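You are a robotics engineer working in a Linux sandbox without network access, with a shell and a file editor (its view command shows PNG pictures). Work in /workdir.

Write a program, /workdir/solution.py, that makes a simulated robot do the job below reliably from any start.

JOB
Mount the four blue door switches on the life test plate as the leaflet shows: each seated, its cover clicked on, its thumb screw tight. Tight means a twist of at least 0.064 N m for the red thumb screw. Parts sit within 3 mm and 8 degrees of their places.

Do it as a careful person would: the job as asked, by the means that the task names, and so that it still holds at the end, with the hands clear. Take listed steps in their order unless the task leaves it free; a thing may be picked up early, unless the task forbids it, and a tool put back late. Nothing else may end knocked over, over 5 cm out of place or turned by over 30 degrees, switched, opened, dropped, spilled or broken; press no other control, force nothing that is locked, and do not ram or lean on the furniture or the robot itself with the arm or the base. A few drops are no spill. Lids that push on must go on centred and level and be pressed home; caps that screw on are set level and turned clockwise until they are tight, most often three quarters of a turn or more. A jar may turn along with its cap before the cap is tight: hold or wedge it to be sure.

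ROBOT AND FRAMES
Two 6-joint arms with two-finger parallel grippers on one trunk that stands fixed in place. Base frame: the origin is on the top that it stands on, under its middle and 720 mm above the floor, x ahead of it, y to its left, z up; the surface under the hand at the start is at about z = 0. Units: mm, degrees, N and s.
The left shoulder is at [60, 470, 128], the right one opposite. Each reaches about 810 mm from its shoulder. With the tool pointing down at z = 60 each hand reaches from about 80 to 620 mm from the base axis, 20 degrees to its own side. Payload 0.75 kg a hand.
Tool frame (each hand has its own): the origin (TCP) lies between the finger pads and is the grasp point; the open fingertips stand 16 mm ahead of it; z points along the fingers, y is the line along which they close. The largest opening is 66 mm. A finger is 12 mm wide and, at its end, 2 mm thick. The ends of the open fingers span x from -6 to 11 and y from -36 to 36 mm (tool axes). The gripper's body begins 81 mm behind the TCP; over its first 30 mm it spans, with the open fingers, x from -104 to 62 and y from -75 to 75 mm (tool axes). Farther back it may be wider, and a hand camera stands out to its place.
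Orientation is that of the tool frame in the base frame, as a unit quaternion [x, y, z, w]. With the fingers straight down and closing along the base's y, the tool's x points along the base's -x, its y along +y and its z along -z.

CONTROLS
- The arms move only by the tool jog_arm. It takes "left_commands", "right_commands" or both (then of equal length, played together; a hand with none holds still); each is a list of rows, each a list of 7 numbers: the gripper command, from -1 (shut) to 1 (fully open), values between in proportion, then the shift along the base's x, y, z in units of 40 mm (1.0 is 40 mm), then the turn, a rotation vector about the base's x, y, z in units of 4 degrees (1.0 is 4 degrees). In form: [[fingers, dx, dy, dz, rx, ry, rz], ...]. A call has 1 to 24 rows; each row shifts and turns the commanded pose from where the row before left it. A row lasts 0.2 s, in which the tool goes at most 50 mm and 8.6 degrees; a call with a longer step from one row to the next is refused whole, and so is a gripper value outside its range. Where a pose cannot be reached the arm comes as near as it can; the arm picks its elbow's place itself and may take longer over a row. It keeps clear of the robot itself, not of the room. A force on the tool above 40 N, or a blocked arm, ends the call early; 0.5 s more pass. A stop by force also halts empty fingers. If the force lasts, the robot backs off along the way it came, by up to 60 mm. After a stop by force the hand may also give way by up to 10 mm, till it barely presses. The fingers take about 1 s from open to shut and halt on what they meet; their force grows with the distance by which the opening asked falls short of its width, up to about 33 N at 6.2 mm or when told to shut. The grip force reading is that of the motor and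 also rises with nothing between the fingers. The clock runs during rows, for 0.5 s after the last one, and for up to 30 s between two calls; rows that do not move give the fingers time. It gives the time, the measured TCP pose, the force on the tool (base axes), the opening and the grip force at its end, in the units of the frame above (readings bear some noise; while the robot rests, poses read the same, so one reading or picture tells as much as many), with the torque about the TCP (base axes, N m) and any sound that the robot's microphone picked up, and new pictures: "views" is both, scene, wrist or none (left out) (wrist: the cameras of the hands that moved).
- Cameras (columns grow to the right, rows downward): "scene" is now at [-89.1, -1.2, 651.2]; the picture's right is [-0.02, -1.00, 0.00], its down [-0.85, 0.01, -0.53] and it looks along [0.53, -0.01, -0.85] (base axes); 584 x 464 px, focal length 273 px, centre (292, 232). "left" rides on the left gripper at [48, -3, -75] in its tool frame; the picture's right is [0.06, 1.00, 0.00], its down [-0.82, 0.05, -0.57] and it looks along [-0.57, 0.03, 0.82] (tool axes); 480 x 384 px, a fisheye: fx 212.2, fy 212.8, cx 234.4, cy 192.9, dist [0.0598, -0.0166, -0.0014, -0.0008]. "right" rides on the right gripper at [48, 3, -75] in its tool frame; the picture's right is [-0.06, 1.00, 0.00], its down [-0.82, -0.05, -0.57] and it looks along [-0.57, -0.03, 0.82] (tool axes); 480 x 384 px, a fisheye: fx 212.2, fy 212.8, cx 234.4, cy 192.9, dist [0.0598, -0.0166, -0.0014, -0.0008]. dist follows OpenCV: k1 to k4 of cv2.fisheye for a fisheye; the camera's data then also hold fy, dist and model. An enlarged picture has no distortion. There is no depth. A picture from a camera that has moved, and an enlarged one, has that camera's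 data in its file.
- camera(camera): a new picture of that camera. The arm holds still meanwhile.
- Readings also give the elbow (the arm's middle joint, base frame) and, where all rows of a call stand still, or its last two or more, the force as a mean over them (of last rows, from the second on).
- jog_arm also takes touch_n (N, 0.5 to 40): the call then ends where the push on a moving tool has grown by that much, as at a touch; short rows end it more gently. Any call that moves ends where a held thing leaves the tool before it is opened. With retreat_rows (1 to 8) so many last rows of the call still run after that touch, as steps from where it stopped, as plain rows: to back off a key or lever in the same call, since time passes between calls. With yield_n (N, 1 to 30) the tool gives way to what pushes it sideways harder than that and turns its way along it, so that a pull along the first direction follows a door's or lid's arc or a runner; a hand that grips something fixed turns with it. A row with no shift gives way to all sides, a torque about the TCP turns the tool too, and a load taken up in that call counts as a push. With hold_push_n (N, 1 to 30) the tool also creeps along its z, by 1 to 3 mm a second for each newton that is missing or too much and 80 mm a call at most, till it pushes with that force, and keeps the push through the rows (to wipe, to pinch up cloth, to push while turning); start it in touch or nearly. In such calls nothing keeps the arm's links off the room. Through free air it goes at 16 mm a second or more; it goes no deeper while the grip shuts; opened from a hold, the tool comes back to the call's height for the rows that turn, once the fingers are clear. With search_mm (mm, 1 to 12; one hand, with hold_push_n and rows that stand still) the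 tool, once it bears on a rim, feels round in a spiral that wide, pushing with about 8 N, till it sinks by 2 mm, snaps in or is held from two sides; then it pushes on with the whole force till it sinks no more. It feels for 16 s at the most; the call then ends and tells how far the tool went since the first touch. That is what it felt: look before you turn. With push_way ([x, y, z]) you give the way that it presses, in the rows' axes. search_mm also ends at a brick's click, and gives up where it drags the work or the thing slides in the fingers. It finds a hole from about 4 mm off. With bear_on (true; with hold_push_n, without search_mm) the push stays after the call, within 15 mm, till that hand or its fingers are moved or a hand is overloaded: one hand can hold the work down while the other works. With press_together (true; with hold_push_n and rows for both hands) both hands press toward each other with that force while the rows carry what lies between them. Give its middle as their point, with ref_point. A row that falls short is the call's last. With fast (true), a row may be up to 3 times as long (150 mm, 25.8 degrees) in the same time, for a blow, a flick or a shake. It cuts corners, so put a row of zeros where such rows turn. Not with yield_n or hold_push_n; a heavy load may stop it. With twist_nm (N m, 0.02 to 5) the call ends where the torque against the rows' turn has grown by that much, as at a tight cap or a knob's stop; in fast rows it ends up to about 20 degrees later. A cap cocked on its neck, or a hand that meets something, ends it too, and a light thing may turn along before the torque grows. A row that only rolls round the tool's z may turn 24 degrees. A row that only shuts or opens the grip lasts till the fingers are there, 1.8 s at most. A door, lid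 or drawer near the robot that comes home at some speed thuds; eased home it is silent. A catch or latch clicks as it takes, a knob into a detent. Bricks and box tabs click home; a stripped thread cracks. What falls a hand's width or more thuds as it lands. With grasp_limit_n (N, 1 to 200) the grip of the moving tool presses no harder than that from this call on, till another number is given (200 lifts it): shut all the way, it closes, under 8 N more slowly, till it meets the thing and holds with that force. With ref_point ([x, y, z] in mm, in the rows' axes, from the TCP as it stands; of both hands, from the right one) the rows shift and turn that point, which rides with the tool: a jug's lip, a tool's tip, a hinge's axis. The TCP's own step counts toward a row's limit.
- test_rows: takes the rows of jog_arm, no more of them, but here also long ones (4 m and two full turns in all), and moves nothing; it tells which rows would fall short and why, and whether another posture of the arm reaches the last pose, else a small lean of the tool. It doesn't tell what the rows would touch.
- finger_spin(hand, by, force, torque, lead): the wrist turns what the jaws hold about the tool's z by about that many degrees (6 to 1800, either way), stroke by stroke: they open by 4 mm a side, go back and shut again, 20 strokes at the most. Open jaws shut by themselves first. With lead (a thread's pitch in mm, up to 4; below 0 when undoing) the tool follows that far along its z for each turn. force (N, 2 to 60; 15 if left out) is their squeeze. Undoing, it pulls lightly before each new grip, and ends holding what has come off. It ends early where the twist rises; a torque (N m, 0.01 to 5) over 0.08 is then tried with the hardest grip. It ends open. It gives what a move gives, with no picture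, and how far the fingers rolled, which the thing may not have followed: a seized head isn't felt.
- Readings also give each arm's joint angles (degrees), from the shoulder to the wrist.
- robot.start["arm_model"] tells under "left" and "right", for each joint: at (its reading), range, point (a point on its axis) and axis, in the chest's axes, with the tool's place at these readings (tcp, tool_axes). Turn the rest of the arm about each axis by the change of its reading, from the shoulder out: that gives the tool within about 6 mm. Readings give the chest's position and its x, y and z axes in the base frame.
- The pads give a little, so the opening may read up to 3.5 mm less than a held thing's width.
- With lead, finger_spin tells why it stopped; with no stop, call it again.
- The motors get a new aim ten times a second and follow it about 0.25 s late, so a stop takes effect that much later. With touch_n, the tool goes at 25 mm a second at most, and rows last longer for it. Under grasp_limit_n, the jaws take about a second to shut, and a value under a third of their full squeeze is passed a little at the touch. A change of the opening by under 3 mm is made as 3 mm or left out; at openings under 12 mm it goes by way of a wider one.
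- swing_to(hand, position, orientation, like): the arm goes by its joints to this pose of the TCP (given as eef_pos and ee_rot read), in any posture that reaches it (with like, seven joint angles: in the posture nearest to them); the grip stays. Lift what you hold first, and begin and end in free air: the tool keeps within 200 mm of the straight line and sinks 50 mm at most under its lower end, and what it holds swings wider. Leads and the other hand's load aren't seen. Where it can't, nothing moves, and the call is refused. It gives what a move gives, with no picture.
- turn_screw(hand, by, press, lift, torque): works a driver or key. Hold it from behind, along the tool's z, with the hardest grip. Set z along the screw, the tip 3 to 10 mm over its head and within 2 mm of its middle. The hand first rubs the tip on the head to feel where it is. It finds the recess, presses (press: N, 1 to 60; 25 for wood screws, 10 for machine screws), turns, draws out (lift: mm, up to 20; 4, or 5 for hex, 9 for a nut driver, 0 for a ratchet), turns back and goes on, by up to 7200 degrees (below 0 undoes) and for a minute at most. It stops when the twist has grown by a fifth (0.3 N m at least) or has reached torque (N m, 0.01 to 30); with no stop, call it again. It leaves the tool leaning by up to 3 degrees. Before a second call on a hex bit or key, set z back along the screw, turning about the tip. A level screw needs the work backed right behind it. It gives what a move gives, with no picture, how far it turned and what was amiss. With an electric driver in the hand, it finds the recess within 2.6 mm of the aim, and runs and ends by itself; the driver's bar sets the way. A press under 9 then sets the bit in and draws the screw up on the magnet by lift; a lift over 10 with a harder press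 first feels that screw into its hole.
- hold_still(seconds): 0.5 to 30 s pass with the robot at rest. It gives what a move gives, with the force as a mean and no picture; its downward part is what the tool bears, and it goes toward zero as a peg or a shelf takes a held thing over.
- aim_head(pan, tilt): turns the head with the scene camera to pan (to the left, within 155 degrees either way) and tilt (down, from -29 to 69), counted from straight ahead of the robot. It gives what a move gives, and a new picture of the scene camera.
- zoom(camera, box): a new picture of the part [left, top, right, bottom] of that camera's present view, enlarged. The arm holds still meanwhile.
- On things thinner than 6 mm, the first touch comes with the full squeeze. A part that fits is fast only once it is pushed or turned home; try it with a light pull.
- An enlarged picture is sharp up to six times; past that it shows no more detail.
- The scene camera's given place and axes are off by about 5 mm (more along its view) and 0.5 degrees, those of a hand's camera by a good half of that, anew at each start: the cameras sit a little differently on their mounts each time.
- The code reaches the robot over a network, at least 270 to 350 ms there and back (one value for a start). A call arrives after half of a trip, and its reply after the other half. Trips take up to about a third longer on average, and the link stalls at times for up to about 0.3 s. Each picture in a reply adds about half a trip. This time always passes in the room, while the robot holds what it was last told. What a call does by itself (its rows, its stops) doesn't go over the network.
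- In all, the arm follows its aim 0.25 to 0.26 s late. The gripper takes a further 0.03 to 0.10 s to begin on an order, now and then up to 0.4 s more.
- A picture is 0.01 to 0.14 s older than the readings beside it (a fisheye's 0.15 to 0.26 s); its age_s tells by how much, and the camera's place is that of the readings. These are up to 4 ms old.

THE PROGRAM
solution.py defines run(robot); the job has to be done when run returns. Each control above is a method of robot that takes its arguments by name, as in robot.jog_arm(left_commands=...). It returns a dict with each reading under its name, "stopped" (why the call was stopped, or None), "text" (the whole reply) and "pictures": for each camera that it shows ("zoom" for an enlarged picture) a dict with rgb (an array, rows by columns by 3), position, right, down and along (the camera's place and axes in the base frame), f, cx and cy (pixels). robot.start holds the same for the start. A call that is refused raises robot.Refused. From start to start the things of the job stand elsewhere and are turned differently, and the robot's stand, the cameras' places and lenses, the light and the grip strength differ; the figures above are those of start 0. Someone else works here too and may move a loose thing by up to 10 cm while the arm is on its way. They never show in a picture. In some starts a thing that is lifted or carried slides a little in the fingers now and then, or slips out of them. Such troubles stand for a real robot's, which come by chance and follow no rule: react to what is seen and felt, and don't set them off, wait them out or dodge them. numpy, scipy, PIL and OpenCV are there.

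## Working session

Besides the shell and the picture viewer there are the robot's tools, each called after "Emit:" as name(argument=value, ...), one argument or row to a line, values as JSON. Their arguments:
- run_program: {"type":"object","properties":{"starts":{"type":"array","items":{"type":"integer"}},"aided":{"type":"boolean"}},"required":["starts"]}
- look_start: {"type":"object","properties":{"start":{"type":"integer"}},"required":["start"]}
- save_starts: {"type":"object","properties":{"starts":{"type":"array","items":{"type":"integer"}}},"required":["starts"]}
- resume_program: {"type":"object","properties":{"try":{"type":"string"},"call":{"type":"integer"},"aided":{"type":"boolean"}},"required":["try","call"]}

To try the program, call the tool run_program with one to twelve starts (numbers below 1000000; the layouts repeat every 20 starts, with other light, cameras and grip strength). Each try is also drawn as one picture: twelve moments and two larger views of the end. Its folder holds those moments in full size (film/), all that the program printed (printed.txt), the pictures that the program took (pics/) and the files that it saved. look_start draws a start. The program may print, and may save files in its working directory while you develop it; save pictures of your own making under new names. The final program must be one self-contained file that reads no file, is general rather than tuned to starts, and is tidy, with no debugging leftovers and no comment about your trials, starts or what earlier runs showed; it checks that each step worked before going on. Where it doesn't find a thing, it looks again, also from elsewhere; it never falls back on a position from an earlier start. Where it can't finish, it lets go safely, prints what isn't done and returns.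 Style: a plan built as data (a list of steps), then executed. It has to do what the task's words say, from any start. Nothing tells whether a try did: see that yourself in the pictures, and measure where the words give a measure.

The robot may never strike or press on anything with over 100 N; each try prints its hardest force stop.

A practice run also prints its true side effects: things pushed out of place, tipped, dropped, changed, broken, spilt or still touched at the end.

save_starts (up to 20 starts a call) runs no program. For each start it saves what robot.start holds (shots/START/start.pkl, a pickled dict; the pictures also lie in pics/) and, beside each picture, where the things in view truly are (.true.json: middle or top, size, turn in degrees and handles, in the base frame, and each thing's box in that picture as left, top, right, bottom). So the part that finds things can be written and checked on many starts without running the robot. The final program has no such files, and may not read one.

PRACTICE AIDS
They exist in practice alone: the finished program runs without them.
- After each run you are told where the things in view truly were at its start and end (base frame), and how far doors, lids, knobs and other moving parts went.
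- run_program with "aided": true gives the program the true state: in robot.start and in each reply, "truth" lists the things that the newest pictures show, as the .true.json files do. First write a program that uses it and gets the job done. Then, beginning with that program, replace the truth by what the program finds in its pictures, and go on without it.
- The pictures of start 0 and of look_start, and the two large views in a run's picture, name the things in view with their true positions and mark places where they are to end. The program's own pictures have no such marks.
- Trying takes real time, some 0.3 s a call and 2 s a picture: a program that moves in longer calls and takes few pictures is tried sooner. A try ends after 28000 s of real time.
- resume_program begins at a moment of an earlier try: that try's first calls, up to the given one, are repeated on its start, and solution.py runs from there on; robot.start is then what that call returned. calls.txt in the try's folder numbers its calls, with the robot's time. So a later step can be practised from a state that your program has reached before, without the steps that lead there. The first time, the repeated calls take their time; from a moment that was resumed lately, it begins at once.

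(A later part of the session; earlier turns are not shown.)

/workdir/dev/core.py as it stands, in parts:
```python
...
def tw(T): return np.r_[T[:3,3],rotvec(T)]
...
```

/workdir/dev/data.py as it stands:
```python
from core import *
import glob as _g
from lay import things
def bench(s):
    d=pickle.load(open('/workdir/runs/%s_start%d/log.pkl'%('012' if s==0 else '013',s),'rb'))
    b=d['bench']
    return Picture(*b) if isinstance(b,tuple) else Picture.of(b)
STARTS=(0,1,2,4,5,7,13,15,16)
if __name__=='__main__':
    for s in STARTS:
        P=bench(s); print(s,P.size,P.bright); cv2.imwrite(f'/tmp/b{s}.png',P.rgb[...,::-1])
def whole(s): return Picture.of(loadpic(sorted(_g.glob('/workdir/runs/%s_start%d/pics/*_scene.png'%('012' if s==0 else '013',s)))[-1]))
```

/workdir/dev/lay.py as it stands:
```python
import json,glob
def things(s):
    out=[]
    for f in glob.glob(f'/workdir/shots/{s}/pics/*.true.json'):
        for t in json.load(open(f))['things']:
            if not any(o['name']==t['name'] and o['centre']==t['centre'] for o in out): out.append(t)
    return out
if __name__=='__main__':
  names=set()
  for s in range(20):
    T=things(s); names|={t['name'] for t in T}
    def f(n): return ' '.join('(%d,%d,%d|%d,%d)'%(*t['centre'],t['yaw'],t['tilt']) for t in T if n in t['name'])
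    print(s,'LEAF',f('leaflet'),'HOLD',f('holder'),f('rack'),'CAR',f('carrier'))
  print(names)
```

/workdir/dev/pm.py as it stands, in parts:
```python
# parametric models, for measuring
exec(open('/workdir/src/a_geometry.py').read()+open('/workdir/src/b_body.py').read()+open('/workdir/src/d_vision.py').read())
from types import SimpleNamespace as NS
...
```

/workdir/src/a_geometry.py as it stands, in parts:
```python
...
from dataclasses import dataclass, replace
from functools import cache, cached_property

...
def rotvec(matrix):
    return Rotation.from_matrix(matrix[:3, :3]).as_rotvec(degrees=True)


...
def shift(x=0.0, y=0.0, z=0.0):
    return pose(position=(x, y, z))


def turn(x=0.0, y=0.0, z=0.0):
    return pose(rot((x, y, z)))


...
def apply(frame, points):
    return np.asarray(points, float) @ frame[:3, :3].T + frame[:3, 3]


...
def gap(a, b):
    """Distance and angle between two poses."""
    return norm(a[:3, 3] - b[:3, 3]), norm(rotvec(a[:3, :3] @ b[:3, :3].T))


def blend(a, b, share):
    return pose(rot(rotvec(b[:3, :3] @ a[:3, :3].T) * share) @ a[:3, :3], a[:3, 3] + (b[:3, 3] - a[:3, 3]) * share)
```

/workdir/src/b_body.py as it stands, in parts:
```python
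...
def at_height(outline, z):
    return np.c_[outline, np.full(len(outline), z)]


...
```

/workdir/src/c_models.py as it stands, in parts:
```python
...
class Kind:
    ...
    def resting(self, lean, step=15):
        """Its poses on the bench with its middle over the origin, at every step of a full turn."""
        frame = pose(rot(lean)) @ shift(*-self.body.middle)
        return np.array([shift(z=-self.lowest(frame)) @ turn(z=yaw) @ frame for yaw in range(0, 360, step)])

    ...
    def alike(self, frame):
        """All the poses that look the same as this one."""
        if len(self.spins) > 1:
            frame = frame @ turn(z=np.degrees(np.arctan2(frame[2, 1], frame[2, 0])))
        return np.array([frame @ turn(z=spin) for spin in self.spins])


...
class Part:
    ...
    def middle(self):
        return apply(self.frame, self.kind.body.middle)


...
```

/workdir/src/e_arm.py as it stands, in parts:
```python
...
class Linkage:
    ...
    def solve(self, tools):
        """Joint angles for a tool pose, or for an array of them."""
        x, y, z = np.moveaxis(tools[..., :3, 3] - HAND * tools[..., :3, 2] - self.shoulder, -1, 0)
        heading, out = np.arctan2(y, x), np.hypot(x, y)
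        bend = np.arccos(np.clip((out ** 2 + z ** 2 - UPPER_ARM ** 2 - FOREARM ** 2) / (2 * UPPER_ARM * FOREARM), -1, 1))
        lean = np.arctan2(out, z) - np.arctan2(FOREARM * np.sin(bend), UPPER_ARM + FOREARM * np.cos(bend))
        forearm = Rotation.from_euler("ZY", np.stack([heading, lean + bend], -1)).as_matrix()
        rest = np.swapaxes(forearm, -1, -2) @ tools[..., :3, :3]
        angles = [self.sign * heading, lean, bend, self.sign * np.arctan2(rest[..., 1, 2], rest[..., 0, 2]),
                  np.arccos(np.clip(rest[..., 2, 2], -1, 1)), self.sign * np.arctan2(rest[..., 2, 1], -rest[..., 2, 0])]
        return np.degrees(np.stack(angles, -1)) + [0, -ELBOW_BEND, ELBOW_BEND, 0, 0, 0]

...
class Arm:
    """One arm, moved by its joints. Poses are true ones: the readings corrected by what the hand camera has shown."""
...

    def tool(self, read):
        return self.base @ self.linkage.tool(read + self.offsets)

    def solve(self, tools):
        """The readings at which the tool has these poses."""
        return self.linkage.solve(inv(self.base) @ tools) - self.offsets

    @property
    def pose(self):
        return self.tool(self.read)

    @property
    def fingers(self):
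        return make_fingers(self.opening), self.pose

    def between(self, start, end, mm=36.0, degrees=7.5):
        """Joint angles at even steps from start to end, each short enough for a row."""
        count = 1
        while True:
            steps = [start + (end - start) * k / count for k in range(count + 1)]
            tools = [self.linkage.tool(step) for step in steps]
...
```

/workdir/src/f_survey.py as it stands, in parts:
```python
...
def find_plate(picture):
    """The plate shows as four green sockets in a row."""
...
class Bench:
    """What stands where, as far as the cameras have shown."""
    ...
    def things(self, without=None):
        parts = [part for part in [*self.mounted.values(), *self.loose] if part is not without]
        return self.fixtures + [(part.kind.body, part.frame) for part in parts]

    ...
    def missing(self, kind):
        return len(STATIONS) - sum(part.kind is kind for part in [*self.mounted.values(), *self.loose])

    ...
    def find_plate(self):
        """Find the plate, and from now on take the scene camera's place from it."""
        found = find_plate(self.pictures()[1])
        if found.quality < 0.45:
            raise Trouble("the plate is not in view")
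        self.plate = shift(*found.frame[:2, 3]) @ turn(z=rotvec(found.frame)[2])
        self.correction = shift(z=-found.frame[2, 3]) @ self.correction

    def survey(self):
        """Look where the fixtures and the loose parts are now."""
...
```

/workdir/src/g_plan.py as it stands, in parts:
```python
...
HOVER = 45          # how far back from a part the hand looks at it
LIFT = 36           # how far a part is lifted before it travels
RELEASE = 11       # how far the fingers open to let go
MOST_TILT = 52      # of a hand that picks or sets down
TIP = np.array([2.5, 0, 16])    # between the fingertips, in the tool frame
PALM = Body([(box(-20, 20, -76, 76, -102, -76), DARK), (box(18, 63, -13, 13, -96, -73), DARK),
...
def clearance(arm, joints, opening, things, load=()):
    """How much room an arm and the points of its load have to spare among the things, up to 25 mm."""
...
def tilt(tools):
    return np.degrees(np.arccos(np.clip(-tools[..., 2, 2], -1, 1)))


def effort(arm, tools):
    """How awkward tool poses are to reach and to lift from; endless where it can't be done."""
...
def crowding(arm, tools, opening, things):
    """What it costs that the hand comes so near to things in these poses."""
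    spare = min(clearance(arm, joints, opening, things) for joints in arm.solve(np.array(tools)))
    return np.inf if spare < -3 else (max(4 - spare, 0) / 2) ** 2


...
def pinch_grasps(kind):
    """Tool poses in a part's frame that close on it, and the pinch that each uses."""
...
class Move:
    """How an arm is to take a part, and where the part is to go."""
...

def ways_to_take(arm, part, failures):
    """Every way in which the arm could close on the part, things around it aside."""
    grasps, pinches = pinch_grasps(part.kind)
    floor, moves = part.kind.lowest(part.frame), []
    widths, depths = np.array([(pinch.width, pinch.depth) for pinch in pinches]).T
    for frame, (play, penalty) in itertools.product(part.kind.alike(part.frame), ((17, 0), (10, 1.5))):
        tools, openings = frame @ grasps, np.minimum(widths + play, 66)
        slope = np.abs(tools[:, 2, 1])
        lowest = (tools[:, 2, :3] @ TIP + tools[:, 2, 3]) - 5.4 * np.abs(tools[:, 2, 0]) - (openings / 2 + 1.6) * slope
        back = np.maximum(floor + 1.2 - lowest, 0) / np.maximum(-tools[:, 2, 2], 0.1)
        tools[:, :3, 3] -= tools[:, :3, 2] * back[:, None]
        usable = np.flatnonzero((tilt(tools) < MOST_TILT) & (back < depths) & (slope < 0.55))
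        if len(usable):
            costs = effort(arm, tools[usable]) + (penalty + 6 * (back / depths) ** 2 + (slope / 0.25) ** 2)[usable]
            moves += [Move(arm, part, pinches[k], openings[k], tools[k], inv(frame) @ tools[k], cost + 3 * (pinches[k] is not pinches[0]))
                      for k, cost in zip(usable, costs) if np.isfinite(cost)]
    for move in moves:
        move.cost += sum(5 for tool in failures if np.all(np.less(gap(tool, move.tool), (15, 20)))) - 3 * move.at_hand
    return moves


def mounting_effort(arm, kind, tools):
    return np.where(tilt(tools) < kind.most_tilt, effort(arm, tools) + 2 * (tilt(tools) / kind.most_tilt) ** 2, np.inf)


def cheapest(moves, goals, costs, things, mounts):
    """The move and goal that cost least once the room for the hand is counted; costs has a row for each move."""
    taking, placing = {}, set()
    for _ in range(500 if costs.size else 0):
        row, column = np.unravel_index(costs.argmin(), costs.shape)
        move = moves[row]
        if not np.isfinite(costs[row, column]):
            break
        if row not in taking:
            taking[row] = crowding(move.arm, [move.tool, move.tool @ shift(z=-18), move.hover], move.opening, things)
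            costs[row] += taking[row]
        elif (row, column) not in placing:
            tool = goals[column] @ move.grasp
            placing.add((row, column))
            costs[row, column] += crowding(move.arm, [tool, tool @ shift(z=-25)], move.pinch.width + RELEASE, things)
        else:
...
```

```bash
cd /workdir/src; python3 - <<'E'
s=open('g_plan.py').read()
a=s.index('def ways_to_take')
s=s[:a]+'''def ways_to_take(arm, part, failures):
    """Every way in which the arm could close on the part, things around it aside."""
    grasps, pinches = pinch_grasps(part.kind)
    widths, depths, is_spare = np.array([(pinch.width, pinch.depth, pinch is not pinches[0]) for pinch in pinches]).T
    floor, moves = part.kind.lowest(part.frame), []
    for frame in part.kind.alike(part.frame):
        tools = frame @ grasps
        slope = np.abs(tools[:, 2, 1])
        openings = np.minimum(widths + np.where(slope < 0.2, WIDE, NARROW), 66)
        lowest = tools[:, 2, :3] @ TIP + tools[:, 2, 3] - 5.4 * np.abs(tools[:, 2, 0]) - (openings / 2 + 1.6) * slope
        back = np.maximum(floor + 1.2 - lowest, 0) / np.maximum(-tools[:, 2, 2], 0.1)
        tools[:, :3, 3] -= tools[:, :3, 2] * back[:, None]
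        usable = np.flatnonzero((tilt(tools) < MOST_TILT) & (back < depths) & (slope < MOST_SLOPE))
        if len(usable):
            costs = effort(arm, tools[usable]) + (6 * (back / depths) ** 2 + (slope / 0.25) ** 2 + 3 * is_spare)[usable]
            moves += [Move(arm, part, pinches[k], openings[k], tools[k], inv(frame) @ tools[k], cost)
                      for k, cost in zip(usable, costs) if np.isfinite(cost)]
    if moves:
        tools = np.array([move.tool for move in moves])
        extra = sum(5 * close(tools, tool, 15, 20) for tool in failures) - 3 * close(tools, arm.pose @ shift(z=HOVER), *AT_HAND)
        for move, cost in zip(moves, extra):
            move.cost += cost
    return moves


def roomiest(moves, onward, things, count=16):
    """The best moves once room for the hand is counted; onward is the least that each will cost afterwards."""
    ranked, totals = [], onward + [move.cost for move in moves]
    for k in np.argsort(totals)[:200]:
        if not np.isfinite(totals[k]) or (len(ranked) >= count and totals[k] >= ranked[count - 1][0]):
            break
        move = moves[k]
        tools = [move.tool, move.tool @ shift(z=-18), move.hover]
        cost, opening = crowding(move.arm, tools, move.opening, things), move.opening
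        if cost > 1.5:
            narrow = move.pinch.width + NARROW
            cost, opening = min((cost, opening), (1.5 + crowding(move.arm, tools, narrow, things), narrow))
        if np.isfinite(cost):
            ranked.append((totals[k] + cost, replace(move, cost=move.cost + cost, opening=opening)))
            ranked.sort(key=lambda item: item[0])
    return [move for _, move in ranked[:count]]


def cheapest(moves, goals, price, things):
    """The move and goal that cost least; price tells what the tool's poses at the goals cost."""
    if not moves:
        return None
    tools = goals @ np.array([move.grasp for move in moves])[:, None]
    costs, checked = price(tools) + [[move.cost] for move in moves], set()
    while len(checked) < 200 and np.isfinite(costs.min()):
        row, column = pair = np.unravel_index(costs.argmin(), costs.shape)
        move = moves[row]
        if pair in checked:
            return replace(move, goal=goals[column], cost=costs[pair])
        checked.add(pair)
        costs[pair] += crowding(move.arm, [tools[pair], tools[pair] @ shift(z=-25)], move.pinch.width + RELEASE, things)
    return None


def mounting_effort(arm, kind, tools):
    return np.where(tilt(tools) < kind.most_tilt, effort(arm, tools) + 2 * (tilt(tools) / kind.most_tilt) ** 2, np.inf)


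def plan_mounting(arm, part, home, things, failures):
    """The best way for an arm to take a part straight to its home, if there is one."""
    moves = [move for move in ways_to_take(arm, part, failures) if move.pinch is part.kind.pinches[0]]
    if not moves:
        return None
    goals, price = part.kind.alike(home), partial(mounting_effort, arm, part.kind)
    onward = price(goals @ np.array([move.grasp for move in moves])[:, None]).min(1)
    move = cheapest(roomiest(moves, onward, things), goals, price, things)
    return move and replace(move, mounts=True)


def free_places(arms, part, lean, home, things):
    """Poses in which a part could be laid on the bench, and how much trouble it would still be to mount it from each."""
    kind = part.kind
    grid = at_height(np.array(list(itertools.product(range(110, 460, 25), range(-250, 380, 25)))), 5)
    room = np.min([body.distance(apply(inv(frame), grid), 55) for body, frame in things], axis=0)
    free = (room > 33) & (norm(grid - home[:3, 3], axis=1) < 260)
    goals = np.array([shift(x, y) for x, y, _ in grid[free]])[:, None] @ kind.resting(lean, 30)
    values = 30 + 200 * kind.leans[lean] + norm(goals[..., :3, 3] - home[:3, 3], axis=-1) / 15
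    grasps, pinches = pinch_grasps(kind)
    grasps = grasps[[pinch is pinches[0] and k % 4 < 2 for k, pinch in enumerate(pinches)]]
    grasps = grasps[(tilt(goals[0, 0] @ grasps) < MOST_TILT - 8) & (np.abs((goals[0, 0] @ grasps)[:, 2, 1]) < 0.1)]
    for arm in arms if len(grasps) else ():
        for grasp, cost in zip(grasps, mounting_effort(arm, kind, kind.alike(home) @ grasps[:, None]).min(1)):
            if np.isfinite(cost):
                values = np.minimum(values, cost + 1.5 * effort(arm, goals @ grasp))
    values += (((55 - room) / 10) ** 2 + norm(grid - part.middle, axis=1) / 150)[free, None]
    return goals.reshape(-1, 4, 4), values.ravel()


def plan_setting_down(arms, moves, home, things):
    """The best of the moves, all of one part, that lays it where it is easier to mount."""
    part, plans = moves[0].part, []
    for lean, rarity in part.kind.leans.items():
        if rarity and any(plans):
            break
        goals, values = free_places(arms, part, lean, home, things)
        values[close(goals, part.frame, 30, 25)] = np.inf
        for arm in {move.arm for move in moves}:
            def price(tools):
                slope = np.abs(tools[..., 2, 1])
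                return np.where((tilt(tools) < MOST_TILT) & (slope < MOST_SLOPE), values + effort(arm, tools) + (slope / 0.25) ** 2, np.inf)
            own = [move for move in moves if move.arm is arm]
            tools = goals[0] @ np.array([move.grasp for move in own])
            onward = np.where((tilt(tools) < MOST_TILT) & (np.abs(tools[:, 2, 1]) < MOST_SLOPE), (tilt(tools) / 25) ** 2, np.inf)
            plans.append(cheapest(roomiest(own, onward, things), goals, price, things))
    return min(filter(None, plans), key=lambda move: move.cost, default=None)
'''
s=s.replace('''
    @property
    def at_hand(self):
        distance, angle = gap(self.hover, self.arm.pose)
        return distance < 20 and angle < 14
''','')
s=s.replace("RELEASE = 11       # how far the fingers open to let go\n","AT_HAND = (20, 14)  # how far a grasp may be from the one that the hand hovers over, mm and degrees\nWIDE, NARROW, RELEASE = 17, 10, 11  # how much wider than a part the fingers open to take it, in tight places, and to let go\n")
s=s.replace("TIP = np","MOST_SLOPE = 0.55   # of the line along which its fingers close\nTIP = np")
s=s.replace('''    spare = min(clearance(arm, joints, opening, things) for joints in arm.solve(np.array(tools)))
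    return np.inf if spare < -3 else (max(4 - spare, 0) / 2) ** 2
''','''    spare = 4
    for joints in arm.solve(np.array(tools)):
        spare = min(spare, clearance(arm, joints, opening, things))
        if spare < -3:
            return np.inf
    return ((4 - spare) / 2) ** 2
''')
open('g_plan.py','w').write(s)
s=open('a_geometry.py').read()
s=s.replace("import cache, cached_property","import cache, cached_property, partial").replace('''def blend(''','''def close(frames, other, distance, angle):
    """Which of the poses lie within a distance and an angle of another."""
    cosine = ((frames[..., :3, :3] * other[:3, :3]).sum((-1, -2)) - 1) / 2
    return (norm(frames[..., :3, 3] - other[:3, 3], axis=-1) < distance) & (cosine > np.cos(np.radians(angle)))


def blend(''')
open('a_geometry.py','w').write(s)
s=open('e_arm.py').read()
s=s.replace('''        forearm = Rotation.from_euler("ZY", np.stack([heading, lean + bend], -1)).as_matrix()
        rest = np.swapaxes(forearm, -1, -2) @ tools[..., :3, :3]
''','''        cos_h, sin_h, cos_p, sin_p = np.cos(heading), np.sin(heading), np.cos(lean + bend), np.sin(lean + bend)
        forearm = np.stack([cos_h * cos_p, sin_h * cos_p, -sin_p, -sin_h, cos_h, 0 * x, cos_h * sin_p, sin_h * sin_p, cos_p], -1)
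        rest = forearm.reshape(*np.shape(x), 3, 3) @ tools[..., :3, :3]
''')
open('e_arm.py','w').write(s)
E
cd ../dev; cat > sim_plan.py <<'E'
"""offline: survey + plan the whole job with perfect execution"""
from data import *
TRUE={0:(301,50),1:(301,50),2:(301,50),15:(301,50),4:(201,50),5:(201,50),7:(301,150),13:(251,50),16:(251,100)}
class R: start=pickle.load(open('/workdir/shots/0/start.pkl','rb'))
def make(s):
    b=Bench(R); B,W=bench(s),whole(s); b.pictures=lambda:(W,B)
    f=find_plate(B); F=shift(*TRUE[s]); B.frame=W.frame=F@inv(shift(*f.frame[:3,3])@turn(z=rotvec(f.frame)[2]))@B.frame; b.plate=F
    t=time.time(); b.survey(); t1=time.time(); b.survey(); print('start',s,'survey %.1f %.1f'%(t1-t,time.time()-t1),[b.missing(k) for k in KINDS])
    return b
def desc(m):
    q=m.arm.solve(m.tool); q2=m.arm.solve(m.goal@m.grasp)
    return '%s %s(%d,%d) p%d o%d t%d->%s(%d,%d) t%d c%.1f'%(m.arm.side[0],m.part.kind.name[:2],*m.part.middle[:2],m.part.kind.pinches.index(m.pinch) if m.pinch is m.part.kind.pinches[0] else 1,m.opening,tilt(m.tool),'M' if m.mounts else 'S',*apply(m.goal,m.part.kind.body.middle)[:2],tilt(m.goal@m.grasp),m.cost)
def simulate(b,arms,quiet=False):
    n=0
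    for kind in KINDS:
        for stn in STATIONS:
            home=b.home(kind,stn); log=[]; t=time.time()
            for hop in range(5):
                parts=[p for p in b.loose if p.kind is kind]
                ms=[m for p in parts for a in arms if (m:=plan_mounting(a,p,home,b.things(p),[]))]
                if not ms:
                    for p in parts:
                        mv=[m for a in arms for m in ways_to_take(a,p,[])]
                        m=mv and plan_setting_down(arms,mv,home,b.things(p))
                        if m: ms=[m]; break
                if not ms: print('  STUCK',kind.name,[tw(p.frame).round() for p in parts]); return
                m=min(ms,key=lambda m:m.cost); log.append(desc(m)); m.part.frame=m.goal; n+=1
                if m.mounts: b.loose.remove(m.part); b.mounted[kind,stn]=m.part; break
            else: print('  LOOP')
            if not quiet or len(log)>1 or m.cost>12: print('  ',stn,' | '.join(log),'%.1fs'%(time.time()-t))
    print('  moves',n)
if __name__=='__main__':
    arms=[Arm(R,'left'),Arm(R,'right')]
    for s in [int(a) for a in sys.argv[1:]]: simulate(make(s),arms,True)
E
export OMP_NUM_THREADS=1; python3 sim_plan.py 0 1 2 7 > /tmp/a.txt 2>&1 & python3 sim_plan.py 4 5 13 15 16 > /tmp/b.txt 2>&1; wait; cat /tmp/a.txt /tmp/b.txt
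```

```text
start 0 survey 6.4 4.1 [0, 0, 0]
   FL l sw(141,187) p0 o34 t1->S(135,200) t30 c1.6 | l sw(135,200) p0 o34 t0->M(314,128) t0 c0.8 0.7s
   FL r co(277,-161) p0 o39 t0->S(210,-75) t0 c1.8 | l co(210,-75) p0 o39 t4->M(314,128) t4 c0.6 0.4s
   FL l sc(210,9) p0 o37 t4->S(210,0) t5 c9.3 | r sc(210,0) p0 o30 t51->M(328,128) t40 c14.8 2.7s
  moves 15
start 1 survey 6.9 3.1 [0, 0, 0]
   FL r sw(363,-11) p0 o34 t9->S(210,0) t15 c2.0 | l sw(210,0) p0 o34 t0->M(314,128) t0 c0.8 2.1s
   FR l co(369,60) p1 o66 t6->S(210,25) t4 c4.5 | l co(210,25) p0 o39 t0->M(314,76) t0 c0.0 2.1s
   FL l co(370,136) p1 o66 t22->S(210,200) t19 c7.4 | l co(210,200) p0 o39 t0->M(314,128) t0 c0.0 1.8s
   FR r sc(325,-113) p0 o37 t0->S(335,-125) t0 c9.3 | r sc(335,-125) p0 o37 t44->M(328,76) t45 c7.6 5.7s
   FL l sc(250,98) p1 o53 t20->S(210,100) t4 c14.9 | l sc(210,100) p0 o30 t33->M(328,128) t59 c14.8 9.6s
  moves 17
start 2 survey 9.9 8.5 [0, 0, 0]
   FL r co(147,-41) p0 o39 t10->S(210,0) t9 c2.0 | l co(210,0) p0 o39 t0->M(314,128) t0 c0.0 0.7s
   RL l sc(243,92) p0 o30 t33->M(328,24) t59 c14.3 1.6s
   FR r sc(154,-174) p0 o37 t4->S(185,-125) t5 c9.7 | r sc(185,-125) p0 o37 t45->M(328,76) t45 c7.6 4.1s
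   FL r sc(437,-68) p0 o37 t0->S(435,-100) t0 c9.4 | r sc(435,-100) p0 o37 t49->M(328,128) t40 c10.4 6.4s
  moves 15
start 7 survey 10.9 5.3 [0, 0, 0]
   FL l sw(111,106) p1 o61 t19->S(160,125) t19 c4.6 | l sw(160,125) p0 o34 t0->M(314,228) t0 c0.8 1.3s
   FR r co(452,-169) p0 o39 t0->S(260,-50) t0 c1.5 | l co(260,-50) p0 o39 t0->M(314,176) t0 c0.0 0.7s
   FL r co(344,-129) p0 o32 t3->S(260,-25) t4 c2.9 | l co(260,-25) p0 o39 t0->M(314,228) t0 c0.0 0.9s
   FR l sc(347,13) p0 o30 t33->M(328,176) t59 c22.1 1.7s
   FL l sc(258,193) p0 o37 t18->S(210,200) t10 c10.5 | l sc(210,200) p0 o30 t33->M(328,228) t59 c18.7 3.9s
  moves 16
start 4 survey 6.2 2.8 [0, 0, 0]
  LOOP
   FR l sw(359,278) p1 o61 t18->S(110,100) t19 c50.9 | l sw(110,100) p1 o61 t19->S(110,100) t19 c49.1 | l sw(110,100) p1 o61 t19->S(110,100) t19 c49.0 | l sw(110,100) p1 o61 t19->S(110,100) t19 c49.1 | l sw(110,100) p1 o61 t19->S(110,100) t19 c49.0 1.7s
  LOOP
   FL l sw(110,100) p1 o61 t24->S(110,100) t24 c49.8 | l sw(110,100) p1 o61 t24->S(110,100) t24 c49.9 | l sw(110,100) p1 o61 t24->S(110,100) t24 c49.8 | l sw(110,100) p1 o61 t24->S(110,100) t24 c49.9 | l sw(110,100) p1 o61 t24->S(110,100) t24 c49.8 1.4s
   FR r co(132,-154) p0 o39 t9->S(160,-150) t10 c3.3 | r co(160,-150) p0 o39 t0->M(214,76) t0 c2.2 0.4s
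   FL r co(77,-23) p1 o66 t27->S(310,-75) t24 c15.2 | l co(310,-75) p0 o39 t10->M(214,128) t10 c2.5 0.3s
   RR r sc(357,28) p0 o30 t26->M(228,-28) t59 c13.9 2.6s
   RL l sc(269,4) p0 o30 t31->M(228,24) t50 c16.4 2.0s
   FR l sc(265,314) p0 o30 t33->M(228,76) t59 c18.8 0.5s
  STUCK screw [array([  5., 196.,   9., -78., -62., -76.])]
start 5 survey 8.2 2.2 [0, 0, 0]
   FR l sw(370,172) p0 o34 t3->S(385,250) t25 c2.0 | l sw(385,250) p0 o34 t0->M(214,76) t0 c0.8 1.4s
   FL l sw(44,109) p1 o61 t38->S(260,350) t40 c11.0 | l sw(260,350) p0 o34 t0->M(214,128) t0 c0.8 0.4s
   FL l co(83,-5) p1 o66 t30->S(260,350) t30 c22.4 | l co(260,350) p0 o39 t0->M(214,128) t0 c0.0 0.3s
   RL r sc(99,-149) p0 o37 t19->S(210,-150) t20 c11.2 | r sc(210,-150) p0 o37 t35->M(228,24) t55 c8.4 4.6s
   FR r sc(285,11) p0 o30 t4->S(310,-100) t4 c16.4 | r sc(310,-100) p0 o37 t49->M(228,76) t40 c7.7 11.6s
   FL r sc(148,-29) p1 o53 t11->S(185,-125) t4 c19.4 | r sc(185,-125) p0 o37 t49->M(228,128) t40 c9.4 7.3s
  moves 18
start 13 survey 8.6 6.4 [0, 0, 0]
   FR r co(94,-180) p0 o39 t14->S(160,25) t14 c5.3 | l co(160,25) p0 o39 t10->M(264,76) t10 c2.4 0.9s
  STUCK cover [array([ 525., -189.,    1.,   -1.,    1.,  -72.])]
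start 15 survey 7.1 2.5 [0, 0, 0]
  LOOP
   FL l sw(241,16) p1 o61 t3->S(210,125) t4 c49.5 | l sw(210,125) p1 o61 t0->S(210,125) t0 c47.8 | l sw(210,125) p1 o61 t0->S(210,125) t0 c47.6 | l sw(210,125) p1 o61 t0->S(210,125) t0 c47.8 | l sw(210,125) p1 o61 t0->S(210,125) t0 c47.6 3.9s
   FR r co(106,-52) p0 o39 t24->S(210,24) t25 c5.5 | l co(210,24) p0 o39 t0->M(314,76) t0 c0.0 0.6s
   FL l co(149,95) p1 o66 t5->S(185,50) t4 c3.8 | l co(185,50) p0 o39 t0->M(314,128) t0 c0.0 0.7s
   FL l sc(214,-31) p0 o37 t1->S(210,-25) t0 c9.2 | r sc(210,-25) p0 o30 t42->M(328,128) t50 c24.3 4.2s
  moves 19
start 16 survey 8.0 5.2 [0, 0, 0]
   FL r co(107,-3) p0 o39 t19->S(160,100) t20 c6.5 | l co(160,100) p0 o39 t4->M(264,178) t4 c0.6 0.9s
   RL l sc(280,234) p0 o30 t42->M(278,74) t50 c12.5 3.4s
   FR l sc(88,314) p0 o30 t15->S(135,249) t4 c12.2 | l sc(135,249) p0 o37 t30->M(278,126) t59 c10.2 4.0s
   FL l sc(321,138) p1 o46 t10->S(160,150) t4 c17.9 | l sc(160,150) p0 o30 t33->M(278,178) t59 c12.4 9.3s
  moves 15
```

```bash
cd /workdir/dev; cat > dbg1.py <<'E'
from sim_plan import *
arms=[Arm(R,'left'),Arm(R,'right')]
def dbg(s,kind,xy):
    b=make(s); p=min([p for p in b.loose if p.kind is kind],key=lambda p:norm(p.middle[:2]-xy)); th=b.things(p); home=b.home(kind,'FL')
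    mv=[m for a in arms for m in ways_to_take(a,p,[])]
    print(len(mv),tw(p.frame),kind.lowest(p.frame))
    for m in sorted(mv,key=lambda m:m.cost)[:60:3]:
        q=m.arm.solve(m.tool)
        worst=min(th,key=lambda t:clearance(m.arm,q,m.opening,[t]))
        print(m.arm.side,m.pinch.width,'t%d c%.1f'%(tilt(m.tool),m.cost),q.round(),'cl %.1f'%clearance(m.arm,q,m.opening,th),worst[1][:2,3].round(),'goal tilt %d'%tilt(kind.resting((0,0,0))[0]@m.grasp))
dbg(15,SWITCH,(246,19)); dbg(4,SCREW,(8,214)); dbg(13,COVER,(525,-189))
E
python3 dbg1.py
```

```text
start 15 survey 7.4 3.1 [0, 0, 0]
44 [250.3   38.63   4.34  75.74 -41.18 -45.96] -1.9953038178811928
left 44.3 t1 c3.0 [ 68.  34.  81.   2.  64. -79.] cl 0.9 [301.  50.] goal tilt 85
right 44.3 t1 c3.0 [69. 40. 69.  1. 72. 36.] cl 1.0 [301.  50.] goal tilt 85
right 44.3 t3 c3.0 [  71.   36.   76.   -2.   65. -141.] cl 1.9 [301.  50.] goal tilt 80
left 44.3 t6 c3.1 [66. 33. 83.  7. 63. 96.] cl 0.0 [301.  50.] goal tilt 90
left 44.3 t8 c3.1 [ 72.  35.  79.  -9.  68. 109.] cl 2.0 [301.  50.] goal tilt 75
left 44.3 t8 c3.1 [ 73.  35.  79.  -9.  68. -71.] cl 1.9 [301.  50.] goal tilt 75
right 44.3 t11 c3.2 [  67.   46.   59.    6.   85. -147.] cl -1.1 [301.  50.] goal tilt 95
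left 44.3 t16 c3.4 [62. 33. 85. 19. 62. 86.] cl -1.3 [301.  50.] goal tilt 100
right 44.3 t16 c3.5 [66. 52. 50.  9. 93. 32.] cl -1.3 [301.  50.] goal tilt 100
left 44.3 t21 c3.8 [59. 33. 85. 25. 62. 81.] cl -1.3 [301.  50.] goal tilt 105
left 44.3 t26 c4.1 [57. 34. 86. 30. 63. 76.] cl -2.3 [301.  50.] goal tilt 109
left 44.3 t31 c4.6 [56. 35. 86. 36. 64. 71.] cl -2.4 [301.  50.] goal tilt 114
left 44.3 t36 c5.2 [  54.   36.   86.   41.   66. -112.] cl -3.3 [301.  50.] goal tilt 120
left 44.3 t41 c5.8 [  53.   37.   86.   46.   68. -116.] cl -7.7 [301.  50.] goal tilt 125
left 44.3 t41 c6.5 [52. 38. 86. 46. 68. 63.] cl -9.0 [301.  50.] goal tilt 125
start 4 survey 9.0 3.0 [0, 0, 0]
96 [  4.71 196.22   8.62 -77.59 -62.27 -76.1 ] -1.2053308012208426
left 36.6 t40 c6.0 [ 74.  11. 133.  39.  64.  36.] cl -4.0 [242. 241.] goal tilt 90
left 36.6 t40 c6.0 [ 74.  11. 133.  39.  64.  36.] cl -4.0 [242. 241.] goal tilt 90
left 36.6 t40 c6.0 [ 74.  11. 133.  39.  64.  36.] cl -4.0 [242. 241.] goal tilt 90
left 36.6 t40 c6.0 [ 74.  11. 133.  39.  64.  36.] cl -4.0 [242. 241.] goal tilt 90
left 36.6 t40 c6.0 [ 74.  11. 133.  39.  64.  36.] cl -4.0 [242. 241.] goal tilt 90
left 36.6 t40 c6.0 [ 74.  11. 133.  39.  64.  36.] cl -4.0 [242. 241.] goal tilt 90
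left 36.6 t40 c6.0 [ 74.  11. 133.  39.  64.  36.] cl -4.0 [242. 241.] goal tilt 90
left 36.6 t40 c6.0 [ 74.  11. 133.  39.  64.  36.] cl -4.0 [242. 241.] goal tilt 90
left 36.6 t45 c6.2 [  72.   13.  132.   42.   67. -147.] cl -10.3 [130. 188.] goal tilt 90
left 36.6 t45 c6.2 [  72.   13.  132.   42.   67. -147.] cl -10.3 [130. 188.] goal tilt 90
left 36.6 t45 c6.2 [  72.   13.  132.   42.   67. -147.] cl -10.3 [130. 188.] goal tilt 90
left 36.6 t45 c6.2 [  72.   13.  132.   42.   67. -147.] cl -10.3 [130. 188.] goal tilt 90
left 36.6 t45 c6.2 [  72.   13.  132.   42.   67. -147.] cl -10.3 [130. 188.] goal tilt 90
left 36.6 t45 c6.2 [  72.   13.  132.   42.   67. -147.] cl -10.3 [130. 188.] goal tilt 90
left 36.6 t45 c6.2 [  72.   13.  132.   42.   67. -147.] cl -10.3 [130. 188.] goal tilt 90
left 36.6 t45 c6.2 [  72.   13.  132.   42.   67. -147.] cl -10.3 [130. 188.] goal tilt 90
left 36.6 t40 c6.6 [  74.   10.  133.   40.   64. -143.] cl -8.3 [130. 188.] goal tilt 90
left 36.6 t40 c6.6 [  74.   10.  133.   40.   64. -143.] cl -8.3 [130. 188.] goal tilt 90
left 36.6 t40 c6.6 [  74.   10.  133.   40.   64. -143.] cl -8.3 [130. 188.] goal tilt 90
left 36.6 t40 c6.6 [  74.   10.  133.   40.   64. -143.] cl -8.3 [130. 188.] goal tilt 90
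start 13 survey 8.4 6.3 [0, 0, 0]
50 [ 525.47 -189.13    0.59   -0.59    1.04  -71.82] 0.1492460010142187
right 22 t1 c0.0 [ 30.  45.  60.   1.  76. -78.] cl -9.4 [ 449. -472.] goal tilt 0
right 22 t4 c0.1 [ 32.  47.  58.  -4.  78. -75.] cl -4.0 [483.  74.] goal tilt 4
right 22 t9 c0.5 [ 33.  47.  56.  -9.  80. 107.] cl -34.0 [ 449. -472.] goal tilt 9
right 22 t10 c0.6 [ 26.  44.  63.  11.  73. -85.] cl -24.4 [ 449. -472.] goal tilt 9
right 22 t15 c1.2 [24. 44. 64. 16. 72. 91.] cl -57.0 [ 449. -472.] goal tilt 14
right 22 t19 c1.8 [ 37.  51.  51. -18.  86. -68.] cl -26.0 [483.  74.] goal tilt 19
right 22 t24 c2.9 [ 39.  53.  49. -23.  89. 113.] cl -30.0 [483.  74.] goal tilt 24
right 22 t25 c3.0 [ 21.  44.  66.  27.  72. -96.] cl -45.0 [ 449. -472.] goal tilt 24
right 49.2 t6 c3.3 [29. 51. 50.  2. 85. 11.] cl -26.0 [ 449. -472.] goal tilt 4
right 22 t30 c4.3 [18. 45. 67. 32. 72. 79.] cl -65.0 [ 449. -472.] goal tilt 29
right 22 t29 c4.5 [ 41.  56.  45. -27.  92. -66.] cl -41.0 [483.  74.] goal tilt 30
right 22 t35 c5.7 [17. 46. 67. 37. 73. 76.] cl -66.0 [ 449. -472.] goal tilt 35
right 22 t34 c6.4 [ 42.  58.  42. -31.  95. 115.] cl -44.0 [483.  74.] goal tilt 35
right 49.2 t18 c7.3 [  31.   32.   88.   -6.   42. -163.] cl -29.0 [ 449. -472.] goal tilt 19
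right 49.2 t23 c7.6 [  32.   29.   93.   -9.   35. -160.] cl -31.0 [ 449. -472.] goal tilt 24
right 22 t39 c9.4 [ 43.  61.  38. -35.  99. 115.] cl -50.0 [483.  74.] goal tilt 40
right 49.2 t33 c10.7 [  33.   26.  102.  -24.   20. -145.] cl -22.0 [ 449. -472.] goal tilt 34
```

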